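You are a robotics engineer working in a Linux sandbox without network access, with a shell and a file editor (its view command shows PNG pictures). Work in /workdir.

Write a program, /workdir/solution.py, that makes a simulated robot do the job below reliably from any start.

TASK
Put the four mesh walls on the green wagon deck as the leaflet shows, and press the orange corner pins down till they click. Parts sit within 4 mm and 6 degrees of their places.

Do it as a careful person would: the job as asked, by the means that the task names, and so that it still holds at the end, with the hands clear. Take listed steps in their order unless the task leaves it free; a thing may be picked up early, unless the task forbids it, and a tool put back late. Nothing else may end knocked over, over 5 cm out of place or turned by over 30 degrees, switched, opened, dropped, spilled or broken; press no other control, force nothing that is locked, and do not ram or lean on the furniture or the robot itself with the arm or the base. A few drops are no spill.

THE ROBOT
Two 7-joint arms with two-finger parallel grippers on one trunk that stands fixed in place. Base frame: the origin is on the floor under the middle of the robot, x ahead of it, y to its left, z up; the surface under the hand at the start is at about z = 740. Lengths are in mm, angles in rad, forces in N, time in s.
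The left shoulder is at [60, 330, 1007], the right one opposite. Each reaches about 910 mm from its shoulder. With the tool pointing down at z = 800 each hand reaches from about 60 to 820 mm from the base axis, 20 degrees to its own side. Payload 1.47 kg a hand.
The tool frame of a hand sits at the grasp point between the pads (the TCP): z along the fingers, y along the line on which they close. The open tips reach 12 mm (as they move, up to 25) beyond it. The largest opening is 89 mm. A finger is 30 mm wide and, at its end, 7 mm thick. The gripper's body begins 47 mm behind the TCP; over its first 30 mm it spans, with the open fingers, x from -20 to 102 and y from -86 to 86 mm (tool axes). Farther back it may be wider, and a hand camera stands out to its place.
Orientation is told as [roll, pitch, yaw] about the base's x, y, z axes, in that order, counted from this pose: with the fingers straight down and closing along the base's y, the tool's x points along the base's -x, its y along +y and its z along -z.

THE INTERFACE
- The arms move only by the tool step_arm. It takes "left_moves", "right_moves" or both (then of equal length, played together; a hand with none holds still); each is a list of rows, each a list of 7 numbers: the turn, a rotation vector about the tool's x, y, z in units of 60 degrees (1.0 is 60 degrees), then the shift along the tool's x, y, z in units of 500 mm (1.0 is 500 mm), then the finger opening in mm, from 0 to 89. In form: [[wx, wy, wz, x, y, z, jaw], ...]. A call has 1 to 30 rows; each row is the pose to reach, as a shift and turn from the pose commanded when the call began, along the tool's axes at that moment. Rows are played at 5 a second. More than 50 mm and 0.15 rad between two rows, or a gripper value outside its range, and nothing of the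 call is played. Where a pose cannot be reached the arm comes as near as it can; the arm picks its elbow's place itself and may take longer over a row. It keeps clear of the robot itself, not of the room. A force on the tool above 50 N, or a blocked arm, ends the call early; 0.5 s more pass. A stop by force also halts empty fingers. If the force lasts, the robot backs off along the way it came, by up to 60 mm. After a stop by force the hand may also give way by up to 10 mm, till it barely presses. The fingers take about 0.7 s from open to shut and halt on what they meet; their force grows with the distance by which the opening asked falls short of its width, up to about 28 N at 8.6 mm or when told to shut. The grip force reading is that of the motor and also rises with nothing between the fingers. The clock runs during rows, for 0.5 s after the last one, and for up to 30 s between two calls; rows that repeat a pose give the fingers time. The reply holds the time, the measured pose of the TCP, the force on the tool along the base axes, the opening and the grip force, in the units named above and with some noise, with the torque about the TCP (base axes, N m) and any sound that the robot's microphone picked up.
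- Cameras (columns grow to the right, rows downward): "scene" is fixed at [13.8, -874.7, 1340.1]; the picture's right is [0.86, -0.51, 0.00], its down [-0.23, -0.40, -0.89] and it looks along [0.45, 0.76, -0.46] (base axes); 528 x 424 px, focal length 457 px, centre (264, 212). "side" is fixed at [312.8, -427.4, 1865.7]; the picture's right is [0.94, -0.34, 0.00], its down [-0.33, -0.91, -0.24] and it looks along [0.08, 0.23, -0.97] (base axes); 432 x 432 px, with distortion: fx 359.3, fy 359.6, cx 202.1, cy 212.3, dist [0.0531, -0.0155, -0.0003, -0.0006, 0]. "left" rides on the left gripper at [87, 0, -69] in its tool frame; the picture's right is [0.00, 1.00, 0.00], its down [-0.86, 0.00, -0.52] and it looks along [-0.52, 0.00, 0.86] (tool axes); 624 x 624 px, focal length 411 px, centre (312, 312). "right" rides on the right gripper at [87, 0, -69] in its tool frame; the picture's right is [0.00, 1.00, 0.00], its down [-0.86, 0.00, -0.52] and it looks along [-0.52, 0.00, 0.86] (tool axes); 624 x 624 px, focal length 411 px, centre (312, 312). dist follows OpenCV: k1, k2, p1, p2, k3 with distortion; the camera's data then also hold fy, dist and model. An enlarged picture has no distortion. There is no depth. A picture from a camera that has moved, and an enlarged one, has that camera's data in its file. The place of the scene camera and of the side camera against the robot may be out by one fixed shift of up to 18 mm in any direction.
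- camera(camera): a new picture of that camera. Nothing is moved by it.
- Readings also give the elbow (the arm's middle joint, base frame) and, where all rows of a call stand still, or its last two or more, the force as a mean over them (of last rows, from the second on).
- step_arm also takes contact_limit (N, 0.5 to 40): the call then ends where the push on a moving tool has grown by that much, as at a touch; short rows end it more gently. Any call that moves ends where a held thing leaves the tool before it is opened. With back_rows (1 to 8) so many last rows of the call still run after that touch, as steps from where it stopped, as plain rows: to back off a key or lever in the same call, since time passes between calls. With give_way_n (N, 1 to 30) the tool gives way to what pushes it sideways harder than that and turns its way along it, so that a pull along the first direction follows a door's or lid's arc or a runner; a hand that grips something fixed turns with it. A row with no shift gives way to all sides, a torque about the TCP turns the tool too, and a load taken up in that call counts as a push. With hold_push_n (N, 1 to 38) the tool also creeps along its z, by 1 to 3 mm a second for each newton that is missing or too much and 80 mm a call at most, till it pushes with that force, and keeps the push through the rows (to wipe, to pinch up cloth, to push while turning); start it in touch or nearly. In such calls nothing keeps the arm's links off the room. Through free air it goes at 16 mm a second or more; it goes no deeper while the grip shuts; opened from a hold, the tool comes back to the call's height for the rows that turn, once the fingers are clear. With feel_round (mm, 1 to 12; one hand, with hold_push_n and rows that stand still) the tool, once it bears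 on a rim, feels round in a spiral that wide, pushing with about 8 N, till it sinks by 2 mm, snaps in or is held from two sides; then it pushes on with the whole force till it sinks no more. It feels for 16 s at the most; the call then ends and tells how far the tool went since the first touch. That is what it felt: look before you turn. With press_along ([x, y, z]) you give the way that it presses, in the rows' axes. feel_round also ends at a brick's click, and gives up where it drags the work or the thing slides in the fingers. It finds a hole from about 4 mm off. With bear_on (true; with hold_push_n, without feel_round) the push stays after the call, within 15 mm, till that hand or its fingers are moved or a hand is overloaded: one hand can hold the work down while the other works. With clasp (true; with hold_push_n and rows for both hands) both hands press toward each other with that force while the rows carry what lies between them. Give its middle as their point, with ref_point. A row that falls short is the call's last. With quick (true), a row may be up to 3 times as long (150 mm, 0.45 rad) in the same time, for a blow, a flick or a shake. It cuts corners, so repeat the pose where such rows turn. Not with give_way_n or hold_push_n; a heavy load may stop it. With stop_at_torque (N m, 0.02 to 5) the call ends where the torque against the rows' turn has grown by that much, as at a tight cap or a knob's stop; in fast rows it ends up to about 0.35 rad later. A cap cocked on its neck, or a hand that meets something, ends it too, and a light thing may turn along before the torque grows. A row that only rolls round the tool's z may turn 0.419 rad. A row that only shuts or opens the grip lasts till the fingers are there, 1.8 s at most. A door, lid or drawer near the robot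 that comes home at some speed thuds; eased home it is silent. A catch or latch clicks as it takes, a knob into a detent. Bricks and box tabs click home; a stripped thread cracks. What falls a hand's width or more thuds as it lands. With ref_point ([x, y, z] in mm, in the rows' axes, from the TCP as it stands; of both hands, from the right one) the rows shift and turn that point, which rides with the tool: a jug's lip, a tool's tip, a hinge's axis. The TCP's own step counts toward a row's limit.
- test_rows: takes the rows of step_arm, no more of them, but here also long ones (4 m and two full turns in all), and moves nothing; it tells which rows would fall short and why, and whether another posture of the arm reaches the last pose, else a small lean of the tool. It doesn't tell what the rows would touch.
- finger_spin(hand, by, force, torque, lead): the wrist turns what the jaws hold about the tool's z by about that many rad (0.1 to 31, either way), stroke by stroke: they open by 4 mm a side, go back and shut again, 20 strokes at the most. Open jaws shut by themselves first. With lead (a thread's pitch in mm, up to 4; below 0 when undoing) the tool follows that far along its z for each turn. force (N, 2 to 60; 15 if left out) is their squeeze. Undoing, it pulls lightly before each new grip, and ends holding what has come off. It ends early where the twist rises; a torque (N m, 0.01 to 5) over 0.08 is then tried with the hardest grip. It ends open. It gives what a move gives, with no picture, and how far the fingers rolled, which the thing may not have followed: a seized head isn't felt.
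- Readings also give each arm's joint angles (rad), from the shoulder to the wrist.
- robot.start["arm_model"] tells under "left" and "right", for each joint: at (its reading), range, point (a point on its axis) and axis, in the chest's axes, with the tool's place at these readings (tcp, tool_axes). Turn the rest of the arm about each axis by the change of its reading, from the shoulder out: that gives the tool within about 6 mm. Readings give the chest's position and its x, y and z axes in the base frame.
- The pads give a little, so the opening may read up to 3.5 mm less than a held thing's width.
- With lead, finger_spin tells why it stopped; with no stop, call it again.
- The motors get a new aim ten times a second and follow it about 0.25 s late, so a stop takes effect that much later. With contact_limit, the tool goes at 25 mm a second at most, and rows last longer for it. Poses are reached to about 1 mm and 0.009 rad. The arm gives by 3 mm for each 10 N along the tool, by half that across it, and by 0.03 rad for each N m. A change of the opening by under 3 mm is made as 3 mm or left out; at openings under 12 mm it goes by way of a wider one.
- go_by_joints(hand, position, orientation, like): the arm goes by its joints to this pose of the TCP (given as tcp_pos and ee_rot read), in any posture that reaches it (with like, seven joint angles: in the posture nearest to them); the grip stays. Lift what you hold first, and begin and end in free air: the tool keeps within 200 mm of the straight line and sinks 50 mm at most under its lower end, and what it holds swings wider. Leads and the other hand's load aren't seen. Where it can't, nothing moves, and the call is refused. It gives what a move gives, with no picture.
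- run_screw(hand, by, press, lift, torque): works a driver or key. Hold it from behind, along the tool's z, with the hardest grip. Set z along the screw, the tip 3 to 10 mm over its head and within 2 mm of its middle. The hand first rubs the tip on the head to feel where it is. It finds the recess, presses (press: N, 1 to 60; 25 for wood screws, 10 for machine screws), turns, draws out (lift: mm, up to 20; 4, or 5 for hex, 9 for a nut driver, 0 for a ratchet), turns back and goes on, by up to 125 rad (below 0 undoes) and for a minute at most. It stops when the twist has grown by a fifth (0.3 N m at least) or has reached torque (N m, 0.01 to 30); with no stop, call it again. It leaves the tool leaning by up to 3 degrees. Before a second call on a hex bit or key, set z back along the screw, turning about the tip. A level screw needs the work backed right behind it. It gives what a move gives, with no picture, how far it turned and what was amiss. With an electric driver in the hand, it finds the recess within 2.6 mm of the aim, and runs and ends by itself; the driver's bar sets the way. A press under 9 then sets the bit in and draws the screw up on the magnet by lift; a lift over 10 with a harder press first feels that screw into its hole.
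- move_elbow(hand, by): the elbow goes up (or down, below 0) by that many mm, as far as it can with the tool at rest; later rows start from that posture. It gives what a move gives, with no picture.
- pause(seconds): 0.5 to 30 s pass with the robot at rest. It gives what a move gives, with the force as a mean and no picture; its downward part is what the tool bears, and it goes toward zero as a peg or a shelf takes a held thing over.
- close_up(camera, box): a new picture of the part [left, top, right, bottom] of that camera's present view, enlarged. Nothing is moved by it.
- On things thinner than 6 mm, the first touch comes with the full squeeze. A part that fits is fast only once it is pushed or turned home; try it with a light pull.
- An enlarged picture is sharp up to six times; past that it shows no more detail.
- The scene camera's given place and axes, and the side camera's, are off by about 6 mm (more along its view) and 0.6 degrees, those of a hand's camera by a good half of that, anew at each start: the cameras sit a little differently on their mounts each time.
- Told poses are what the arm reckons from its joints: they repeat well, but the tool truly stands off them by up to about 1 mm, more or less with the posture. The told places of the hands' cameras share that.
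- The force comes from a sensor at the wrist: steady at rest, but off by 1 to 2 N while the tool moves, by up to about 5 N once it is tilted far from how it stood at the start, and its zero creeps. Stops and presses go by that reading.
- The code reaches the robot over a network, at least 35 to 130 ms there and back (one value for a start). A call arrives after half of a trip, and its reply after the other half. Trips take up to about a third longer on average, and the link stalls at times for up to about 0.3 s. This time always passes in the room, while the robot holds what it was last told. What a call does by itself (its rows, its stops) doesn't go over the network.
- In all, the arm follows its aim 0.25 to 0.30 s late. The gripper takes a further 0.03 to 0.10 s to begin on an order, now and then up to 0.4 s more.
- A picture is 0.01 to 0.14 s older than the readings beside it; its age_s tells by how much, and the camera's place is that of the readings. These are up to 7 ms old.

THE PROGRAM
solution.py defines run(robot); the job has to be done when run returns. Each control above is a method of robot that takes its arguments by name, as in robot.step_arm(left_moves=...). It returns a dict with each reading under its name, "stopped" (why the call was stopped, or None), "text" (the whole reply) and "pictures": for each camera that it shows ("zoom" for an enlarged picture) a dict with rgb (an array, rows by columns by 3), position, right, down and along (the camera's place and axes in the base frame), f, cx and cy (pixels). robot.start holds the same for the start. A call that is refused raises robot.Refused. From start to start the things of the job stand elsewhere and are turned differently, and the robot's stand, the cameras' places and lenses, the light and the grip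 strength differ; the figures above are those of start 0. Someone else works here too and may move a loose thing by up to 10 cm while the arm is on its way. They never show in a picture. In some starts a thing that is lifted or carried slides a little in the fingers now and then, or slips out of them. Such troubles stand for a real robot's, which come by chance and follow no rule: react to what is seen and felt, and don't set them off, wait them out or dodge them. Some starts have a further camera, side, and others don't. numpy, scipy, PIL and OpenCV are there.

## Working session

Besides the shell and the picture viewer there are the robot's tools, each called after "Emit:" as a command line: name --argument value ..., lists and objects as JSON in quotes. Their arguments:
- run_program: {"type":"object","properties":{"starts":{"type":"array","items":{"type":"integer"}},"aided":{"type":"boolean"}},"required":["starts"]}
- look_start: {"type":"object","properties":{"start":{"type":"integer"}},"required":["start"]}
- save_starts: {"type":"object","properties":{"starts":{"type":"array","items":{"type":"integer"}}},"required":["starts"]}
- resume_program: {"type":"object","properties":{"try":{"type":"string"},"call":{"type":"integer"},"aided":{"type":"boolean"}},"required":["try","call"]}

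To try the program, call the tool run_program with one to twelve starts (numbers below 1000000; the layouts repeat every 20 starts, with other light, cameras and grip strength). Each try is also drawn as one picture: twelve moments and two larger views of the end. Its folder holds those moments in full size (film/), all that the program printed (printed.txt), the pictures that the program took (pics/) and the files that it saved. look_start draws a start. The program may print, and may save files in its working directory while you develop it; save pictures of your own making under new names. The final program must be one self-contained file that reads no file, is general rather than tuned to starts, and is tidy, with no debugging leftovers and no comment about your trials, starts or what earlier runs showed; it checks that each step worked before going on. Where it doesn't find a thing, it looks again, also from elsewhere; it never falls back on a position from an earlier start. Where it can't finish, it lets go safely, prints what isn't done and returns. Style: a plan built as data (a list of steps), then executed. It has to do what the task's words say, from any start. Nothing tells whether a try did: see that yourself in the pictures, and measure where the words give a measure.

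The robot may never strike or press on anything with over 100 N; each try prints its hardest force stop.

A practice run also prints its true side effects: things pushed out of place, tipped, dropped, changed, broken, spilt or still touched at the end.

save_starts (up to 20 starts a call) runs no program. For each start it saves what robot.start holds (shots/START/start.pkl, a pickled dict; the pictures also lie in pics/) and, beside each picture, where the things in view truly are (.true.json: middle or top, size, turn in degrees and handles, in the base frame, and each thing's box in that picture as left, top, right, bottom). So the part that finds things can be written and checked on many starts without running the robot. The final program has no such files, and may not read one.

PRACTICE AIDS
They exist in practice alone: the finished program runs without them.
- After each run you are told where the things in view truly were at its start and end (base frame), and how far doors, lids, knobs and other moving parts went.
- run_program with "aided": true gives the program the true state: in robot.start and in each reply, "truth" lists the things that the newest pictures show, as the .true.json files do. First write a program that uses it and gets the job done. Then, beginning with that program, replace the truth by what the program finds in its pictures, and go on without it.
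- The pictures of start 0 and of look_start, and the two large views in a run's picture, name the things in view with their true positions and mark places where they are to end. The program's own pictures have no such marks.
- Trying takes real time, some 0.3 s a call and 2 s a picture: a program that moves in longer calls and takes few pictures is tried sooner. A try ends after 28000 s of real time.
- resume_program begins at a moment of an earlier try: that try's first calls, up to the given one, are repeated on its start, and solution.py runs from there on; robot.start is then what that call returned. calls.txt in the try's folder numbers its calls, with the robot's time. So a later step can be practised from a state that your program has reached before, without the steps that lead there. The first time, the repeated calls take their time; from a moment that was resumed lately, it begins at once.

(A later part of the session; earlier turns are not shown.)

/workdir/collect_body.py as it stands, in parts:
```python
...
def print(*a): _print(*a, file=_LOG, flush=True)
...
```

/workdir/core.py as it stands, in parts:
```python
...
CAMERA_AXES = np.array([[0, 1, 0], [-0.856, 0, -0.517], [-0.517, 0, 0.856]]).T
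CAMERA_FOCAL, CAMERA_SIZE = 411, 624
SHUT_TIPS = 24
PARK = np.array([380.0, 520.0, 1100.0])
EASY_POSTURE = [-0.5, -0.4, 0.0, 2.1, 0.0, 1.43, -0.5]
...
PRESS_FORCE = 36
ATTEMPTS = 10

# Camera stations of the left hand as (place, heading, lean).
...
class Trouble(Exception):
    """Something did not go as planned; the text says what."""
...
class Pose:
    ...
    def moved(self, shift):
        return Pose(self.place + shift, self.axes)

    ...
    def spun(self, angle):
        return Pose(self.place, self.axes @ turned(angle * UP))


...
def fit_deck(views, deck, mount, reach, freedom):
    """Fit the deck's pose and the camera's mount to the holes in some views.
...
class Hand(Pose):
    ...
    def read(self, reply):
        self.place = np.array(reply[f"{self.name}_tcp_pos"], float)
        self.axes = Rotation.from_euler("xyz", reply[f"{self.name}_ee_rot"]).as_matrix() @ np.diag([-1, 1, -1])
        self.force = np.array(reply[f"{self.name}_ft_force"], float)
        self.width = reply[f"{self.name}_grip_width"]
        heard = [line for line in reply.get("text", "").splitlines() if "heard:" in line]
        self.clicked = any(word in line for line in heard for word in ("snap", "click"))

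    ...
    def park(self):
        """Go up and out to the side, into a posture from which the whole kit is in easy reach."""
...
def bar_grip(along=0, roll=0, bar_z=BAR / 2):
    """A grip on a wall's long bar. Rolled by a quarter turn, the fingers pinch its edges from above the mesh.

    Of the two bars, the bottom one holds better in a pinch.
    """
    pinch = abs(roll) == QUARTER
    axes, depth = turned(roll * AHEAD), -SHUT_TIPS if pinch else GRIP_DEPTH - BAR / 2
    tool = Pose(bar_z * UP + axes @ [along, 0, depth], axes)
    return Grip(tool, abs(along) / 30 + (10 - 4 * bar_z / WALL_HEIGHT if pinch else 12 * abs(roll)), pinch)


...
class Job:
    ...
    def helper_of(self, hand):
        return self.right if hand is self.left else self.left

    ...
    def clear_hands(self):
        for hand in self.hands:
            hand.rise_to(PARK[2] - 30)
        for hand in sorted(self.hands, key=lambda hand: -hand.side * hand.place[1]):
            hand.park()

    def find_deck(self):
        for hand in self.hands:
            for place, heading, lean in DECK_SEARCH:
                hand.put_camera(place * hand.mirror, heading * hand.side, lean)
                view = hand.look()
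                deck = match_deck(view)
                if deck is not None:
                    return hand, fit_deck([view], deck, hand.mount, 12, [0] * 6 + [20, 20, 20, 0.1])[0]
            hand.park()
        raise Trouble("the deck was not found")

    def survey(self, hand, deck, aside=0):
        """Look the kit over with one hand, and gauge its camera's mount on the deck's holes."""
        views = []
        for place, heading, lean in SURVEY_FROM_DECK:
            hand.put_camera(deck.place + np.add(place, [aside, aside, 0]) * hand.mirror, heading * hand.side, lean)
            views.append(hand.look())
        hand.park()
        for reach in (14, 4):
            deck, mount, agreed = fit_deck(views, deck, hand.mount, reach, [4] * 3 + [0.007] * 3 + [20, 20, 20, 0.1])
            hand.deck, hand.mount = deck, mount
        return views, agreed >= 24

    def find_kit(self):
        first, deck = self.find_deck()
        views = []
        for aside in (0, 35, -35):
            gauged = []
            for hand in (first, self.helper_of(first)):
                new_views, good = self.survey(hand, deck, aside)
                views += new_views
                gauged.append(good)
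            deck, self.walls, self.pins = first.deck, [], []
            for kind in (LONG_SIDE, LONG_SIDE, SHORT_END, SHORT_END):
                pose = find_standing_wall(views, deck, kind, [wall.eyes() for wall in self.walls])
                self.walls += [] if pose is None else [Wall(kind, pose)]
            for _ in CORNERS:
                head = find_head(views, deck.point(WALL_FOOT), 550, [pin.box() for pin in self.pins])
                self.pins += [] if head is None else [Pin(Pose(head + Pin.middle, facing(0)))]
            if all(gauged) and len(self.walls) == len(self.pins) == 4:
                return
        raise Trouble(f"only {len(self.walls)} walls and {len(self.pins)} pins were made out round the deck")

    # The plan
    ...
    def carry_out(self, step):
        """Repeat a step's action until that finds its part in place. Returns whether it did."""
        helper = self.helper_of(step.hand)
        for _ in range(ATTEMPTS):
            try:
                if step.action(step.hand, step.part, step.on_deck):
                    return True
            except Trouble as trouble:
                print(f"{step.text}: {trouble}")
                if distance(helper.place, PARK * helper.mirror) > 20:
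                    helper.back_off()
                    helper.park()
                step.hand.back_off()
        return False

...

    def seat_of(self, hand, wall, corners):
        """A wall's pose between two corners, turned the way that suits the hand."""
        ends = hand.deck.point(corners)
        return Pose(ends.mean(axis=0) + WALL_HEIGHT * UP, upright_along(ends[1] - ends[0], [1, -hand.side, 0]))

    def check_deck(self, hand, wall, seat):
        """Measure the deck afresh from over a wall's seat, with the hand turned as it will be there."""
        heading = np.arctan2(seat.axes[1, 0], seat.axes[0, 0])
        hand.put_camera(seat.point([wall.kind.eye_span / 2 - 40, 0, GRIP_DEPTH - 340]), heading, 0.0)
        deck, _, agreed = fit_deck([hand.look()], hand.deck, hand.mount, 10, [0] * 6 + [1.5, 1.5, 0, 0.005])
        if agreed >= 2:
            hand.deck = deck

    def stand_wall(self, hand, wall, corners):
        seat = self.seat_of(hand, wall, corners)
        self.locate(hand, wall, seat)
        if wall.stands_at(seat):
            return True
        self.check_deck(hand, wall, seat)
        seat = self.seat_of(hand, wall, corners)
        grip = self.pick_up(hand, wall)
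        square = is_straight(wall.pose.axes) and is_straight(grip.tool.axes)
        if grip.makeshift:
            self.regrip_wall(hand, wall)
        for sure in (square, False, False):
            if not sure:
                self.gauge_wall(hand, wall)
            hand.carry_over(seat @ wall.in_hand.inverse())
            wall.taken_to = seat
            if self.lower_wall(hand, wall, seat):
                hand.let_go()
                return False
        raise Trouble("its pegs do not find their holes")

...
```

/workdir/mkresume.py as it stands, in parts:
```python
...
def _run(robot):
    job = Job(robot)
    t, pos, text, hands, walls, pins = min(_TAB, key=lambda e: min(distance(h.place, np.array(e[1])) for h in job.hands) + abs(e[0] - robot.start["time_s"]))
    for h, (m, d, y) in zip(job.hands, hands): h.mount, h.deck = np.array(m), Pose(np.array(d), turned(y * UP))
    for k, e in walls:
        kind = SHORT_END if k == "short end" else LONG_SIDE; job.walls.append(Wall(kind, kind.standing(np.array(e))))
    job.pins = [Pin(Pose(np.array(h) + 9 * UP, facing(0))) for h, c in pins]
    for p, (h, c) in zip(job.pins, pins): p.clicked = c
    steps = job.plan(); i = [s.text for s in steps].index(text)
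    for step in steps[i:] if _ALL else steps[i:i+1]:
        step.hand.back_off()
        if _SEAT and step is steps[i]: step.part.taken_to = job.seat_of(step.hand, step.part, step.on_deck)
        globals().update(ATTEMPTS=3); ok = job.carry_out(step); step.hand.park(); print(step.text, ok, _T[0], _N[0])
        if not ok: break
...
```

```bash
cd /workdir && for d in runs/063_start1*; do echo "$d clicks $(grep -c 'heard:.*\(snap\|click\)' $d/log.txt) thud $(grep -c 'thud' $d/log.txt) trouble $(grep -c TROUBLE $d/log.txt) short $(grep -c SHORT $d/log.txt) none $(grep -c 'pinpoint.*-> None' $d/log.txt) tipnone $(grep -c 'spot_tip.*-> None' $d/log.txt) press $(grep -c 'press_pin.*True' $d/log.txt)/$(grep -c 'press_pin' $d/log.txt) maxF $(grep -o 'F \[[^]]*\]' $d/log.txt | tr -d 'F[],' | awk '{f=sqrt($1*$1+$2*$2+$3*$3); if(f>m)m=f} END{print m}')"; done; grep -h "SHORT" runs/06[23]_*/log.txt | cut -c1-200; echo; grep "STEP\|TROUBLE\|fit_wall\|choose_grip\|gauge_wall\|lower_wall\|thud\| sight\|left the tool" runs/063_start118/log.txt | sed -E 's/ q \[[^]]*\]//; s/ +/ /g' | cut -c1-190 | head -48; echo; for d in runs/01[679]_* runs/02[0-6]_* runs/06[23]_*; do [ -f $d/log.txt ] && a=$(grep -c 'pinpoint.*-> None' $d/log.txt) && b=$(grep -c 'left the tool\|TROUBLE' $d/log.txt); [ "$a" != 0 ] && [ "$b" = 0 ] && echo $d $a; done
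```

```text
runs/063_start112 clicks 4 thud 0 trouble 0 short 0 none 0 tipnone 0 press 4/4 maxF 23.1195
runs/063_start113 clicks 4 thud 0 trouble 0 short 0 none 0 tipnone 0 press 4/4 maxF 28.2301
runs/063_start114 clicks 4 thud 0 trouble 0 short 1 none 0 tipnone 0 press 4/4 maxF 23.0434
runs/063_start115 clicks 4 thud 0 trouble 0 short 0 none 0 tipnone 0 press 4/4 maxF 32.5596
runs/063_start116 clicks 4 thud 0 trouble 0 short 1 none 0 tipnone 0 press 4/4 maxF 31.4821
runs/063_start117 clicks 4 thud 0 trouble 0 short 0 none 0 tipnone 0 press 4/4 maxF 25.8793
runs/063_start118 clicks 4 thud 2 trouble 0 short 0 none 2 tipnone 0 press 4/4 maxF 22.6517
runs/063_start119 clicks 4 thud 0 trouble 0 short 0 none 0 tipnone 0 press 4/4 maxF 21.3124
runs/063_start120 clicks 4 thud 0 trouble 0 short 0 none 0 tipnone 0 press 4/4 maxF 27.0209
runs/063_start121 clicks 4 thud 0 trouble 0 short 0 none 0 tipnone 0 press 4/4 maxF 24.8807
runs/063_start122 clicks 4 thud 0 trouble 0 short 0 none 0 tipnone 0 press 4/4 maxF 29.0876
runs/063_start123 clicks 4 thud 0 trouble 0 short 0 none 0 tipnone 0 press 4/4 maxF 27.0786
 253.6 #162 SHORT right P([538.7, 71.8, 1129.5] [180.0, 0.0, 90.0]) by [-3. -5. -9.] [-0.01  0.01  0.09]
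 181.6 #116 SHORT left P([589.2, -24.3, 1128.8] [-180.0, 0.0, -90.0]) by [ -3.  10. -13.] [ 0.02  0.03 -0.16]
 237.0 #154 SHORT right P([589.8, 24.0, 1128.8] [180.0, 0.0, 90.0]) by [ -3. -10. -12.] [-0.03  0.02  0.16]

 59.4 #37 STEP the left short end
 79.9 #45 sight (WNone, ., P([364.0, 234.4, 872.0] [180.0, 0.0, 0.0])) -> P([368.5, 235.4, 870.4] [180.0, 0.0, 0.1])
 83.2 #47 choose_grip (., ., WNone) -> (Grip(P([0.0, 0.0, 14.0] [0.0, 0.0, 0.0])), P([368.5, 235.4, 870.4] [180.0, 0.0, 0.1]))
 110.4 #62 lower_wall (., ., WP([-0.1, 0.0, -13.5] [0.0, 0.0, 0.0]), P([373.7, 150.4, 872.0] [180.0, 0.0, 0.0])) -> True
 121.0 #72 sight (WP([-0.1, 0.0, -13.5] [0.0, 0.0, 0.0]), ., P([373.7, 150.4, 872.0] [180.0, 0.0, 0.0])) -> P([374.0, 150.3, 872.1] [180.0, 0.0, 0.1])
 125.4 #74 STEP the right short end
 134.5 #82 sight (WNone, ., P([364.0, -333.6, 872.0] [180.0, 0.0, 0.0])) -> P([369.0, -334.5, 870.3] [180.0, 0.0, 0.1])
 138.2 #84 choose_grip (., ., WNone) -> (Grip(P([0.0, 0.0, 14.0] [0.0, 0.0, 0.0])), P([369.0, -334.5, 870.3] [180.0, 0.0, 0.1]))
 150.2 #90 step r [ 369.2 -334.7 1040. ] [0.0, 0.0, -3.136] F [0.1, -0.4, 0.2] T [0.07, 0.0, 0.01] w 0.0 stopped in row 5 (right hand): the held thing left the tool; heard: thud
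 155.0 #95 sight (WP([-0.4, 0.0, -14.0] [0.0, 0.0, 0.0]), ., P([369.0, -334.5, 870.3] [180.0, 0.0, 0.1])) -> None
 176.4 #114 fit_wall ([9], ., [369.02, -334.53, 820.32], [9]) -> P([373.2, -208.6, 784.0] [-96.1, -0.4, -178.0])
 204.4 #133 fit_wall ([9], ., [374.96, -258.26, 778.77], [9]) -> P([373.2, -208.6, 784.8] [-95.9, -0.1, -178.1])
 212.6 #135 choose_grip (., ., WP([-0.4, 0.0, -14.0] [0.0, 0.0, 0.0])) -> (Grip(P([0.0, 24.0, 94.0] [90.0, 0.0, 0.0])), P([373.2, -208.6, 784.8] [95.9, 0.1, 1.9]))
 251.4 #152 fit_wall ((., ., ., .), ., [419.83, -6.32, 1045.21], [9]) -> P([419.3, 43.2, 1036.4] [85.8, 0.3, 0.1])
 256.6 #153 gauge_wall (., ., WP([-1.0, -93.5, 34.3] [-94.4, -0.2, -0.2])) -> None
 333.2 #188 fit_wall ((., ., ., .), ., [420.29, -50.18, 1033.6], [9]) -> P([418.9, -48.8, 1083.9] [178.5, 3.6, 0.3])
 338.6 #189 gauge_wall (., ., WP([-1.5, -0.0, -14.3] [0.0, -3.4, 0.0])) -> None
 354.0 #196 lower_wall (., ., WP([-1.5, -0.0, -14.3] [0.0, -3.4, 0.0]), P([374.5, -249.7, 871.8] [180.0, 0.0, 0.2])) -> True
 364.9 #206 sight (WP([-1.5, -0.0, -14.3] [0.0, -3.4, 0.0]), ., P([374.5, -249.7, 871.8] [180.0, 0.0, 0.2])) -> P([374.5, -249.2, 871.8] [180.0, 0.0, -0.1])
 369.4 #208 STEP the near long side
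 378.9 #216 sight (WNone, ., P([550.0, 170.4, 872.0] [180.0, 0.0, -90.0])) -> P([550.7, 170.8, 869.7] [180.0, 0.0, 90.1])
 382.7 #218 choose_grip (., ., WNone) -> (Grip(P([0.0, 0.0, 14.0] [0.0, 0.0, 0.0])), P([550.7, 170.8, 869.7] [180.0, 0.0, -89.9]))
 397.4 #224 step l [ 551. 171.7 1040.8] [-0.004, -0.002, 1.571] F [-0.5, 0.2, 0.8] T [-0.03, -0.08, 0.01] w 0.0 stopped in row 5 (left hand): the held thing left the tool; heard: thud
 403.1 #229 sight (WP([-0.1, 0.0, -14.3] [0.0, 0.0, 0.0]), ., P([550.7, 170.8, 869.7] [180.0, 0.0, -89.9])) -> None
 421.8 #247 fit_wall ([9], ., [550.68, 170.83, 819.73], [9]) -> P([491.4, 171.2, 863.6] [-147.8, -0.4, -90.1])
 429.3 #249 choose_grip (., ., WP([-0.1, 0.0, -14.3] [0.0, 0.0, 0.0])) -> (Grip(P([-20.0, 0.0, 14.0] [0.0, 0.0, 0.0])), P([491.4, 171.2, 863.6] [-147.8, -0.4, -90.1]))
 459.7 #266 fit_wall ((., ., ., .), ., [440.42, 50.27, 1034.21], [9]) -> P([440.7, 50.0, 1083.9] [-179.6, -0.3, -179.8])
 465.4 #267 gauge_wall (., ., WP([20.4, 0.0, -14.3] [0.0, -0.2, 0.0])) -> None
 484.7 #278 lower_wall (., ., WP([20.4, 0.0, -14.3] [0.0, -0.2, 0.0]), P([259.1, -50.1, 872.0] [180.0, 0.0, -89.9])) -> True
 501.1 #288 sight (WP([20.4, 0.0, -14.3] [0.0, -0.2, 0.0]), ., P([259.1, -50.1, 872.0] [180.0, 0.0, -89.9])) -> P([259.2, -50.0, 871.5] [180.0, 0.0, 90.1])
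 505.3 #290 STEP the far long side
 513.7 #298 sight (WNone, ., P([550.0, -269.6, 872.0] [180.0, 0.0, -90.0])) -> P([551.0, -269.6, 871.2] [180.0, 0.0, 90.0])
 517.5 #300 choose_grip (., ., WNone) -> (Grip(P([0.0, 0.0, 14.0] [0.0, 0.0, 0.0])), P([551.0, -269.6, 871.2] [180.0, 0.0, 90.0]))
 549.8 #318 lower_wall (., ., WP([0.3, 0.0, -13.5] [0.0, 0.0, 0.0]), P([488.7, -49.8, 871.8] [180.0, 0.0, 90.0])) -> True
 561.2 #328 sight (WP([0.3, 0.0, -13.5] [0.0, 0.0, 0.0]), ., P([488.7, -49.8, 871.8] [180.0, 0.0, 90.0])) -> P([488.5, -49.0, 871.8] [180.0, 0.0, 90.1])
 565.1 #330 STEP the near left pin
 570.7 #334 sight (WNone, ., P([307.0, 316.4, 883.0] [180.0, 0.0, 0.0])) -> P([307.5, 315.1, 885.7] [180.0, 0.0, 0.0])
 600.3 #356 sight (WNone, ., P([258.8, 149.9, 962.0] [180.0, 0.0, 90.1])) -> P([258.1, 149.3, 959.4] [180.0, 0.0, 0.0])
 623.9 #378 sight (WNone, ., P([258.8, 149.9, 893.4] [180.0, 0.0, 90.1])) -> P([258.1, 149.7, 894.4] [180.0, 0.0, 0.0])
 628.6 #380 STEP the far left pin
 632.8 #384 sight (WNone, ., P([398.0, 316.4, 883.0] [180.0, 0.0, 0.0])) -> P([397.4, 315.4, 884.5] [180.0, 0.0, 0.0])
 664.4 #406 sight (WNone, ., P([488.8, 150.3, 962.0] [180.0, 0.0, 90.1])) -> P([487.5, 151.3, 956.5] [180.0, 0.0, 0.0])
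 689.6 #429 sight (WNone, ., P([488.8, 150.3, 893.3] [180.0, 0.0, 90.1])) -> P([488.3, 151.1, 894.5] [180.0, 0.0, 0.0])
 694.5 #431 STEP the near right pin
 698.6 #435 sight (WNone, ., P([308.0, -414.6, 885.0] [180.0, 0.0, 0.0])) -> P([308.1, -414.2, 885.3] [180.0, 0.0, 0.0])
 735.9 #461 sight (WNone, ., P([258.8, -250.0, 961.8] [180.0, 0.0, -90.0])) -> P([258.3, -250.0, 957.5] [180.0, 0.0, 0.0])
 758.6 #482 sight (WNone, ., P([258.8, -250.0, 893.7] [180.0, 0.0, -90.0])) -> P([258.7, -249.3, 894.0] [180.0, 0.0, 0.0])
 763.0 #484 STEP the far right pin

runs/016_start46 2
runs/017_start42 2
runs/017_start43 2
runs/017_start49 2
runs/017_start50 2
runs/020_start66 1
runs/021_start63 1
runs/023_start77 1
runs/024_start54 1
runs/025_start83 4
```

```bash
cd /workdir && grep "STEP\|TROUBLE\|fit_wall\|fit_pin\|-> None$\|thud" runs/025_start83/log.txt | grep -v "grasp\|thread_pin\|spot_\|gauge" | sed -E 's/ q \[[^]]*\]//; s/ +/ /g' | cut -c1-170 | head -30; cat runs/025_start83/printed.txt
```

```text
 56.9 #36 STEP the left short end
 122.2 #80 STEP the right short end
 171.6 #114 STEP the near long side
 229.3 #154 pinpoint (., [259.0, -251.25, 872.53], [-1.0, -0.0, 0.0], .) -> None
 229.3 #154 sight_wall (., ., ., P([259.0, -51.3, 872.5] [180.0, 0.0, -90.0])) -> None
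 233.6 #158 pinpoint (., [550.49, -29.96, 869.12], [-1.0, -0.0, -0.0], .) -> None
 233.6 #158 sight_wall (., ., ., P([550.4, 170.0, 869.1] [180.0, 0.0, -90.0])) -> None
 250.1 #176 fit_wall ([9], ., [258.95, -51.25, 822.53], [9]) -> None
 272.7 #194 fit_wall ([9], ., [550.44, 170.04, 819.12], [9]) -> None
 294.5 #212 fit_wall ([9], ., [258.95, -51.25, 822.53], [9]) -> None
 319.5 #230 fit_wall ([9], ., [373.95, -51.23, 722.53], [9]) -> None
 327.5 #235 sight_wall (., ., ., P([259.0, -51.3, 872.5] [180.0, 0.0, -90.0])) -> None
 331.9 #239 pinpoint (., [550.49, -29.96, 869.12], [-1.0, -0.0, -0.0], .) -> None
 331.9 #239 sight_wall (., ., ., P([550.4, 170.0, 869.1] [180.0, 0.0, -90.0])) -> None
 349.8 #257 fit_wall ([9], ., [258.95, -51.25, 822.53], [9]) -> None
 372.5 #275 fit_wall ([9], ., [550.44, 170.04, 819.12], [9]) -> None
 393.9 #293 fit_wall ([9], ., [258.95, -51.25, 822.53], [9]) -> None
 417.0 #311 fit_wall ([9], ., [373.95, -51.23, 722.53], [9]) -> None
 424.6 #316 sight_wall (., ., ., P([259.0, -51.3, 872.5] [180.0, 0.0, -90.0])) -> None
 428.9 #320 pinpoint (., [550.49, -29.96, 869.12], [-1.0, -0.0, -0.0], .) -> None
 428.9 #320 sight_wall (., ., ., P([550.4, 170.0, 869.1] [180.0, 0.0, -90.0])) -> None
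 446.6 #338 fit_wall ([9], ., [258.95, -51.25, 822.53], [9]) -> None
 469.3 #356 fit_wall ([9], ., [550.44, 170.04, 819.12], [9]) -> None
 491.3 #374 fit_wall ([9], ., [258.95, -51.25, 822.53], [9]) -> None
 514.1 #392 fit_wall ([9], ., [373.95, -51.23, 722.53], [9]) -> None
 532.0 #403 STEP the far long side
 585.5 #439 STEP the near left pin
 640.1 #485 STEP the far left pin
 696.3 #532 STEP the near right pin
 759.5 #583 STEP the far right pin
the near long side: it is not seen anywhere
the near long side: it is not seen anywhere
the near long side: it is not seen anywhere
The wagon bed is assembled.
```

```bash
cd /workdir && grep -h "fit_deck ((.), " runs/06[23]_*/log.txt | grep ", 10, " | sed -E 's/.*, ([0-9]+)\)$/\1/' | sort -n | uniq -c | tr '\n' ';'; echo; grep -h "fit_deck (\[7\]" runs/06[23]_*/log.txt | grep ", 4, " | sed -E 's/.*, ([0-9]+)\)$/\1/' | sort -n | sed -n '1p;$p' | tr '\n' ' '; python - <<'E'
s=open('core.py').read()
def rep(a,b):
    global s
    assert s.count(a)==1,a
    s=s.replace(a,b)
rep('''    Of the two bars, the bottom one holds better in a pinch.
''','''    The bottom bar is nearer to the wall's centre of weight, which makes it the better one to pinch.
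''')
rep('''    def find_deck(self):
        for hand in self.hands:
''','''    def find_deck(self):
        """The deck's rough pose, or None."""
        for hand in self.hands:
''')
rep('''                if deck is not None:
                    return hand, fit_deck([view], deck, hand.mount, 12, [0] * 6 + [20, 20, 20, 0.1])[0]
            hand.park()
        raise Trouble("the deck was not found")
''','''                if deck is not None:
                    hand.park()
                    return fit_deck([view], deck, hand.mount, 12, [0] * 6 + DECK_FREEDOM)[0]
            hand.park()
        return None
''')
rep('''        """Look the kit over with one hand, and gauge its camera's mount on the deck's holes."""
        views = []
''','''        """Look the kit over with one hand, and gauge the deck and that camera's mount on the deck's holes."""
        views, mount = [], hand.mount
''')
rep('''            deck, mount, agreed = fit_deck(views, deck, hand.mount, reach, [4] * 3 + [0.007] * 3 + [20, 20, 20, 0.1])
            hand.deck, hand.mount = deck, mount
        return views, agreed >= 24

    def find_kit(self):
        first, deck = self.find_deck()
        views = []
        for aside in (0, 35, -35):
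            gauged = []
            for hand in (first, self.helper_of(first)):
                new_views, good = self.survey(hand, deck, aside)
                views += new_views
                gauged.append(good)
            deck, self.walls, self.pins = first.deck, [], []
''','''            deck, mount, agreed = fit_deck(views, deck, mount, reach, MOUNT_FREEDOM + DECK_FREEDOM)
        if agreed >= 24:
            hand.deck, hand.mount = deck, mount
        return views

    def find_kit(self):
        deck, views = self.find_deck(), []
        if deck is None:
            raise Trouble("the deck was not found")
        for aside in (0, 35, -35):
            for hand in self.hands:
                views += self.survey(hand, deck, aside)
            deck, self.walls, self.pins = self.left.deck or deck, [], []
''')
rep('''            if all(gauged) and len(self.walls) == len(self.pins) == 4:
                return
        raise Trouble(f"only {len(self.walls)} walls and {len(self.pins)} pins were made out round the deck")
''','''            if self.left.deck and self.right.deck and len(self.walls) == len(self.pins) == 4:
                return
        raise Trouble(f"the kit was not made out in full ({len(self.walls)} walls and {len(self.pins)} pins)")

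    def follow_deck(self):
        """Look for the deck all over, as it may have been moved, and gauge it anew where it shows."""
        self.clear_hands()
        deck = self.find_deck()
        if deck is not None:
            for hand in self.hands:
                self.survey(hand, deck)
''')
rep('''        if agreed >= 2:
            hand.deck = deck
''','''        if agreed >= 2:
            hand.deck = deck
        else:
            self.follow_deck()
''')
rep('''CAMERA_FOCAL, CAMERA_SIZE = 411, 624
''','''CAMERA_FOCAL, CAMERA_SIZE = 411, 624
MOUNT_FREEDOM = [4, 4, 4, 0.007, 0.007, 0.007]
''')
rep('''ATTEMPTS = 10
''','''DECK_FREEDOM = [20, 20, 20, 0.1]
ATTEMPTS = 10
''')
open('core.py','w').write(s)
E
cat > movedeck.py <<'E'
# practice only: the program is told a wrong deck position before chosen steps, as if the deck had been moved
_WRONG = {"left short end": (45, -70, 0.1), "right short end": (-60, 30, -0.05), "long side": (20, 85, 0.0)}
_co3 = Job.carry_out
def _co4(self, step):
    if step.stage == 3: raise SystemExit
    for k in list(_WRONG):
        if k in step.text:
            x, y, a = _WRONG.pop(k)
            for h in self.hands: h.deck = h.deck.moved(np.array([x, y, 0.0])).spun(a)
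    return _co3(self, step)
Job.carry_out = _co4
_plan = Job.plan
Job.plan = lambda self: [s for s in _plan(self) if s.stage < 3]
ATTEMPTS = 3
E
cat core.py devtail.py movedeck.py > solution.py; awk 'length>120' core.py
```

```text
     11 2;     14 3;     18 4;     32 5;      5 6;     19 7;
48 65 
```

Emit:
run_program --starts '[5,16]' --aided true

```text
start 5: the program ran to its end; ended at 466 s after 295 calls; force stops 0; side effects: none; picture: runs/064_start5/film.png
truly, at the start (base frame, mm): short mesh end middle [419.0, 385.0, 811.0], turned 0.0 degrees; long mesh side middle [601.0, 320.0, 811.0], turned -90.0 degrees; short mesh end middle [419.0, -185.0, 811.0], turned 0.0 degrees; long mesh side middle [601.0, -120.0, 811.0], turned -90.0 degrees; corner pin middle [358.0, 465.0, 819.0], turned -90.0 degrees; corner pin middle [448.0, 465.0, 819.0], turned -90.0 degrees; corner pin middle [358.0, -265.0, 819.0], turned -90.0 degrees; corner pin middle [448.0, -265.0, 819.0], turned -90.0 degrees; wagon deck middle [424.0, 100.0, 762.0], turned -90.0 degrees; wagon bed kit board middle [453.0, 100.0, 768.0], turned -90.0 degrees
truly, at the end (base frame, mm): short mesh end middle [424.0, 300.0, 813.0], turned 0.0 degrees; long mesh side middle [539.0, 100.0, 813.0], turned -90.0 degrees; short mesh end middle [424.0, -100.0, 813.0], turned 0.0 degrees; long mesh side middle [309.0, 101.0, 813.0], turned -90.0 degrees; corner pin middle [358.0, 465.0, 819.0], turned -90.0 degrees; corner pin middle [448.0, 465.0, 819.0], turned -90.0 degrees; corner pin middle [358.0, -265.0, 819.0], turned -90.0 degrees; corner pin middle [448.0, -265.0, 819.0], turned -90.0 degrees
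The wagon bed is assembled.

start 16: the program ran to its end; ended at 533 s after 345 calls; force stops 0; side effects: none; picture: runs/064_start16/film.png
truly, at the start (base frame, mm): short mesh end middle [469.0, 235.0, 811.0], turned 0.0 degrees; long mesh side middle [651.0, 170.0, 811.0], turned -90.0 degrees; short mesh end middle [469.0, -335.0, 811.0], turned 0.0 degrees; long mesh side middle [651.0, -270.0, 811.0], turned -90.0 degrees; corner pin middle [408.0, 315.0, 819.0], turned -90.0 degrees; corner pin middle [498.0, 315.0, 819.0], turned -90.0 degrees; corner pin middle [408.0, -415.0, 819.0], turned -90.0 degrees; corner pin middle [498.0, -415.0, 819.0], turned -90.0 degrees; wagon deck middle [474.0, -50.0, 762.0], turned -90.0 degrees; wagon bed kit board middle [503.0, -50.0, 768.0], turned -90.0 degrees
truly, at the end (base frame, mm): short mesh end middle [474.0, 150.0, 813.0], turned 0.0 degrees; long mesh side middle [359.0, -50.0, 813.0], turned -90.0 degrees; short mesh end middle [474.0, -250.0, 813.0], turned 0.0 degrees; long mesh side middle [589.0, -49.0, 813.0], turned -90.0 degrees; corner pin middle [408.0, 315.0, 819.0], turned -90.0 degrees; corner pin middle [498.0, 315.0, 819.0], turned -90.0 degrees; corner pin middle [408.0, -415.0, 819.0], turned -90.0 degrees; corner pin middle [498.0, -415.0, 819.0], turned -90.0 degrees
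the left short end: it slipped out of the fingers
The wagon bed is assembled.
```

```bash
cd /workdir; for r in 064_start5 064_start16; do echo $r; grep "STEP\|match_deck\|fit_deck\|TROUBLE\|SHORT" runs/$r/log.txt | grep -v ", 14, \|, 12, " | sed -E 's/ +/ /g; s/\(\(\.\), .*, 10, \[10\]\) ->/check/; s/\(\[7\], .*, 4, \[10\]\) ->/survey/; s/, \[[-0-9., ]+\], ([0-9]+)\)$/ agreed \1/' | cut -c1-110; done
```

```text
064_start5
 10.7 #5 match_deck (.) -> P([424.1, 101.9, 772.0] [0.0, 0.0, 0.0])
 37.6 #22 fit_deck survey (P([423.3, 100.1, 772.2] [0.0, 0.0, 0.0]) agreed 61
 62.9 #38 fit_deck survey (P([422.8, 100.2, 772.2] [0.0, 0.0, -0.0]) agreed 59
 62.9 #38 STEP the left short end
 86.1 #48 fit_deck check (P([468.3, 30.1, 772.2] [0.0, 0.0, 5.7]) agreed 0
 93.7 #52 match_deck (.) -> P([423.2, 100.0, 772.0] [0.0, 0.0, 0.0])
 119.4 #69 fit_deck survey (P([423.2, 100.0, 771.6] [0.0, 0.0, 0.0]) agreed 61
 144.2 #85 fit_deck survey (P([422.6, 100.3, 772.7] [0.0, 0.0, 0.1]) agreed 58
 184.9 #111 STEP the right short end
 195.4 #121 fit_deck check (P([362.6, 130.3, 772.7] [0.0, 0.0, -2.8]) agreed 0
 201.7 #125 match_deck (.) -> P([423.6, 100.3, 772.0] [0.0, 0.0, 0.0])
 229.8 #142 fit_deck survey (P([423.5, 100.0, 771.5] [0.0, 0.0, 0.0]) agreed 42
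 254.7 #158 fit_deck survey (P([422.7, 100.3, 772.5] [0.0, 0.0, -0.0]) agreed 53
 295.9 #185 STEP the far long side
 307.8 #195 fit_deck check (P([443.5, 185.0, 771.5] [0.0, 0.0, 0.0]) agreed 0
 314.1 #199 match_deck (.) -> P([423.2, 99.3, 772.0] [0.0, 0.0, 0.0])
 340.7 #216 fit_deck survey (P([423.3, 100.2, 772.7] [0.0, 0.0, 0.0]) agreed 35
 365.6 #232 fit_deck survey (P([422.6, 100.0, 772.4] [0.0, 0.0, 0.0]) agreed 32
 407.6 #258 STEP the near long side
 419.3 #268 fit_deck check (P([422.4, 100.1, 772.4] [0.0, 0.0, -0.0]) agreed 2
064_start16
 11.6 #6 match_deck (.) -> P([464.9, -52.7, 772.0] [0.0, 0.0, 0.0])
 41.6 #24 fit_deck survey (P([473.7, -49.9, 772.0] [0.0, 0.0, -0.1]) agreed 63
 66.2 #40 fit_deck survey (P([473.5, -49.4, 772.5] [0.0, 0.0, 0.2]) agreed 62
 66.2 #40 STEP the left short end
 90.0 #50 fit_deck check (P([518.7, -119.9, 772.0] [0.0, 0.0, 5.7]) agreed 0
 97.2 #54 match_deck (.) -> P([473.7, -50.4, 772.0] [0.0, 0.0, 0.0])
 126.5 #71 fit_deck survey (P([473.7, -50.0, 772.1] [0.0, 0.0, -0.0]) agreed 63
 151.2 #87 fit_deck survey (P([473.8, -49.4, 771.7] [0.0, 0.0, 0.1]) agreed 63
 176.6 #106 fit_deck check (P([473.7, -50.0, 772.1] [0.0, 0.0, 0.0]) agreed 7
 214.0 #130 STEP the right short end
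 225.0 #140 fit_deck check (P([413.8, -19.4, 771.7] [0.0, 0.0, -2.7]) agreed 0
 230.9 #144 match_deck (.) -> P([473.4, -49.3, 772.0] [0.0, 0.0, 0.0])
 259.5 #161 fit_deck survey (P([473.7, -49.8, 771.9] [0.0, 0.0, -0.0]) agreed 43
 284.2 #177 fit_deck survey (P([473.9, -49.5, 772.4] [0.0, 0.0, 0.1]) agreed 55
 328.1 #206 STEP the near long side
 346.8 #223 SHORT left P([731.1, -3.3, 1070.3] [180.0, -17.2, -30.0]) by [-3. 32. 0.] [ 0. 0. -0.05]
 358.0 #230 fit_deck check (P([493.7, 35.2, 771.9] [0.0, 0.0, -0.0]) agreed 0
 364.1 #234 match_deck (.) -> P([473.7, -49.3, 772.0] [0.0, 0.0, 0.0])
 392.5 #251 fit_deck survey (P([473.8, -50.0, 772.2] [0.0, 0.0, -0.0]) agreed 34
 416.8 #267 fit_deck survey (P([473.7, -49.4, 772.8] [0.0, 0.0, 0.2]) agreed 36
 462.8 #294 STEP the far long side
 489.7 #317 SHORT right P([588.5, 23.9, 1129.8] [180.0, 0.0, 90.2]) by [ 46. -36. -21.] [-0.09 0.07 0.45]
 489.7 #318 fit_deck check (P([474.0, -49.7, 772.8] [0.0, 0.0, 0.2]) agreed 4
```

```bash
cd /workdir && awk '{n=substr($2,2)+0; if(n>=293&&n<=326) print}' runs/064_start16/log.txt | grep -v " pic \|spot_eye\|truth\|climb" | sed -E 's/ F \[[^]]*\] T \[[^]]*\]//; s/ +/ /g; s/, /,/g' | cut -c1-170
```

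```text
 460.1 #293 step l [ 328. -186.3 1070. ] [0.005,0.302,1.574] w 88.5 q [0.5,0.2,0.6,1.7,0.1,1.1,-0.5] 
 462.8 #294 go_b l [ 381. 518.8 1100.5] [0.002,-0.002,3.14] w 88.5 q [-0.5,-0.3,-0.0,2.0,-0.0,1.5,-0.5] 
 462.8 #294 STEP the far long side
 464.9 #295 step r [ 550.4 -463.7 1001.1] [-0.002,0.304,-3.14] w 88.9 q [-0.4,-0.1,0.1,2.1,0.1,0.8,-0.4] 
 466.5 #297 step r [ 609.9 -465.1 1000.5] [0.004,0.293,-3.14] w 88.9 q [-0.4,0.1,0.1,1.9,0.1,0.8,-0.3] 
 466.5 #298 pinpoint (.,[642.92,-464.43,871.98],[1.0,-0.03,0.0],.) -> [650.97,-470.41,870.49]
 466.5 #298 sight (WNone,.,P([648.2,-264.5,872.0] [180.0,0.0,88.5])) -> None
 468.6 #299 step r [ 449.4 -466.1 1071.2] [-0.003,0.302,3.133] w 88.9 q [-0.4,-0.4,0.0,2.3,0.2,1.1,-0.5] 
 470.4 #301 step r [ 580.5 -468.6 1071.2] [-0.004,0.302,-3.142] w 88.9 q [-0.4,-0.0,0.1,1.9,0.1,1.0,-0.3] 
 472.3 #303 step r [ 712. -456.2 1070.5] [0.003,0.298,2.882] w 88.9 q [-0.3,0.4,0.1,1.3,-0.1,1.1,0.1] 
 474.2 #305 step r [ 714.8 -267.4 1071.2] [0.002,0.3,-3.136] w 88.9 q [-0.1,0.4,0.2,1.3,-0.1,1.1,0.2] 
 475.9 #307 step r [ 585.7 -264.7 1070.4] [-0.002,0.3,3.136] w 88.9 q [-0.1,-0.1,0.2,1.9,-0.0,1.0,0.2] 
 477.6 #309 step r [ 455.2 -261.6 1071.4] [-0.002,0.304,-3.14] w 88.9 q [-0.1,-0.5,0.2,2.3,0.1,1.0,0.1] 
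 479.7 #311 step r [ 460.9 -55.3 1070.5] [0.005,0.299,-3.138] w 88.9 q [-0.0,-0.2,0.6,2.0,-0.1,1.1,0.6] 
 481.4 #313 step r [ 591.3 -60.6 1069.7] [-0.002,0.295,-3.142] w 88.9 q [-0.0,0.2,0.6,1.6,-0.3,1.1,0.7] 
 483.2 #315 step r [ 722.3 -78.8 1073.5] [0.001,0.303,-2.88] w 88.9 q [0.1,0.7,0.6,0.9,-0.4,1.3,0.3] 
 483.2 #316 fit_wall ([9],.,[648.16,-264.5,821.98],[9]) -> P([651.2,-270.2,871.0] [-179.9,-0.2,90.2])
 489.7 #317 step r [ 634.3 -12.2 1108.6] [0.049,0.101,-2.017] w 88.9 q [0.4,0.9,0.6,0.4,-0.4,1.8,-0.5] 
 489.7 #317 SHORT right P([588.5,23.9,1129.8] [180.0,0.0,90.2]) by [ 46. -36. -21.] [-0.09 0.07 0.45]
 489.7 #318 fit_deck ((.),P([473.7,-49.4,772.8] [0.0,0.0,0.2]),[-2.87,-1.1,2.52,0.0,-0.01,0.0],10,[10]) -> (P([474.0,-49.7,772.8] [0.0,0.0,0.2]),[-2.87,-1.1,2.52,0.0,-0.0
 489.7 #318 choose_grip (.,.,WNone) -> (Grip(P([0.0,0.0,14.0] [0.0,0.0,0.0])),P([651.2,-270.2,871.0] [-179.9,-0.2,90.2]))
 492.4 #319 step r [ 650. -270.9 986.7] [-0.007,0.004,-1.573] w 32.4 q [-0.3,0.5,0.6,1.4,-0.3,1.3,-1.3] 
 493.6 #320 step r [ 652.3 -270. 916.7] [0.002,0.002,-1.564] w 32.4 q [-0.3,0.5,0.6,1.6,-0.3,1.1,-1.3] 
 496.8 #321 step r [ 651.2 -270. 857.3] [0.004,0.002,-1.564] w 32.4 q [-0.3,0.6,0.5,1.6,-0.3,1.0,-1.3] 
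 497.8 #322 step r [ 651.2 -270. 857.4] [-0.005,0.005,-1.572] w 32.4 q [-0.3,0.6,0.5,1.6,-0.3,1.0,-1.3] 
 499.4 #323 step r [ 651.2 -270. 857.4] [-0.005,0.005,-1.572] w 11.7 q [-0.3,0.6,0.5,1.6,-0.3,1.0,-1.3] 
 499.4 #323 grasp (.,P([651.2,-270.1,857.0] [-179.9,-0.2,90.2]),12,32,0) -> None
 501.3 #324 step r [ 651.3 -270.7 887.8] [-0.005,0.005,-1.572] w 11.7 q [-0.3,0.6,0.5,1.6,-0.3,1.1,-1.3] 
 502.9 #325 step r [ 650.4 -270.3 1040.2] [-0.005,0.005,-1.572] w 11.7 q [-0.3,0.5,0.6,1.3,-0.2,1.5,-1.3] 
 504.9 #326 step r [ 589.2 -48.5 1039.8] [-0.002,0.0,-1.564] w 11.7 q [0.0,0.5,0.7,1.2,-0.3,1.5,-0.9] 
```

```bash
cd /workdir && python - <<'E'
import ast,re,collections
s=open('core.py').read(); t=ast.parse(s)
words=collections.Counter(re.findall(r'[A-Za-z_]\w*',s))
names=set()
for n in ast.walk(t):
    if isinstance(n,(ast.FunctionDef,ast.ClassDef)): names.add(n.name)
    if isinstance(n,ast.Name) and isinstance(n.ctx,ast.Store): names.add(n.id)
    if isinstance(n,ast.Attribute) and isinstance(n.ctx,ast.Store): names.add(n.attr)
    if isinstance(n,ast.alias): names.add(n.asname or n.name)
    if isinstance(n,ast.arg): names.add(n.arg)
print('used once:',[n for n in names if words[n]<2])
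for f in ast.walk(t):
    if isinstance(f,ast.FunctionDef):
        loads={n.id for n in ast.walk(f) if isinstance(n,ast.Name) and isinstance(n.ctx,ast.Load)}
        st={n.id for n in ast.walk(f) if isinstance(n,ast.Name) and isinstance(n.ctx,ast.Store)}|{a.arg for a in f.args.args}
        u=st-loads-{'self','_'}
        if u: print(f.name,u)
E
grep -n -i "open(\|pickle\|truth\|trial\|debug\|sleep\|print(" core.py; awk 'length>120' core.py; wc -l core.py; sed -n '/def clear_hands/,/# The plan/p' core.py; cp core.py v/core_v6.py; cp core.py solution.py
```

```text
used once: ['__matmul__', 'run']
fit {'deck'}
seat_of {'wall'}
1026:                print(f"{step.text}: {trouble}")
1292:        print(f"Nothing is assembled: {trouble}.")
1302:    print("Not done: " + ", ".join(step.text for step in undone) + "." if undone else "The wagon bed is assembled.")
1302 core.py
    def clear_hands(self):
        for hand in self.hands:
            hand.rise_to(PARK[2] - 30)
        for hand in sorted(self.hands, key=lambda hand: -hand.side * hand.place[1]):
            hand.park()

    def find_deck(self):
        """The deck's rough pose, or None."""
        for hand in self.hands:
            for place, heading, lean in DECK_SEARCH:
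                hand.put_camera(place * hand.mirror, heading * hand.side, lean)
                view = hand.look()
                deck = match_deck(view)
                if deck is not None:
                    hand.park()
                    return fit_deck([view], deck, hand.mount, 12, [0] * 6 + DECK_FREEDOM)[0]
            hand.park()
        return None

    def survey(self, hand, deck, aside=0):
        """Look the kit over with one hand, and gauge the deck and that camera's mount on the deck's holes."""
        views, mount = [], hand.mount
        for place, heading, lean in SURVEY_FROM_DECK:
            hand.put_camera(deck.place + np.add(place, [aside, aside, 0]) * hand.mirror, heading * hand.side, lean)
            views.append(hand.look())
        hand.park()
        for reach in (14, 4):
            deck, mount, agreed = fit_deck(views, deck, mount, reach, MOUNT_FREEDOM + DECK_FREEDOM)
        if agreed >= 24:
            hand.deck, hand.mount = deck, mount
        return views

    def find_kit(self):
        deck, views = self.find_deck(), []
        if deck is None:
            raise Trouble("the deck was not found")
        for aside in (0, 35, -35):
            for hand in self.hands:
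                views += self.survey(hand, deck, aside)
            deck, self.walls, self.pins = self.left.deck or deck, [], []
            for kind in (LONG_SIDE, LONG_SIDE, SHORT_END, SHORT_END):
                pose = find_standing_wall(views, deck, kind, [wall.eyes() for wall in self.walls])
                self.walls += [] if pose is None else [Wall(kind, pose)]
            for _ in CORNERS:
                head = find_head(views, deck.point(WALL_FOOT), 550, [pin.box() for pin in self.pins])
                self.pins += [] if head is None else [Pin(Pose(head + Pin.middle, facing(0)))]
            if self.left.deck and self.right.deck and len(self.walls) == len(self.pins) == 4:
                return
        raise Trouble(f"the kit was not made out in full ({len(self.walls)} walls and {len(self.pins)} pins)")

    def follow_deck(self):
        """Look for the deck all over, as it may have been moved, and gauge it anew where it shows."""
        self.clear_hands()
        deck = self.find_deck()
        if deck is not None:
            for hand in self.hands:
                self.survey(hand, deck)

    # The plan
```

```bash
cd /workdir && python - <<'E'
s=open('core.py').read()
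def rep(a,b,n=1):
    global s
    assert s.count(a)==n,(a,s.count(a))
    s=s.replace(a,b)
rep('def seat_of(self, hand, wall, corners):','def seat_of(self, hand, corners):')
rep('self.seat_of(hand, wall, corners)','self.seat_of(hand, corners)',2)
rep('''            except Trouble as trouble:
                print(f"{step.text}: {trouble}")
''','''            except (Trouble, step.hand.robot.Refused) as trouble:
                print(f"{step.text}: {trouble}")
''')
rep('''        """Measure the deck afresh from over a wall's seat, with the hand turned as it will be there."""
''','''        """Measure the deck afresh from over a wall's seat, with the hand turned as it will be there.

        If its holes do not show where they were, the deck is looked for again.
        """
''')
open('core.py','w').write(s)
E
sed -i 's/job.seat_of(step.hand, step.part, step.on_deck)/job.seat_of(step.hand, step.on_deck)/' mkresume.py; cp core.py v/core_v6.py; cp core.py solution.py; python -m py_compile solution.py && md5sum solution.py
```

```text
409b0889b3aef55a11bbb8aeaf1a3b6b  solution.py
```

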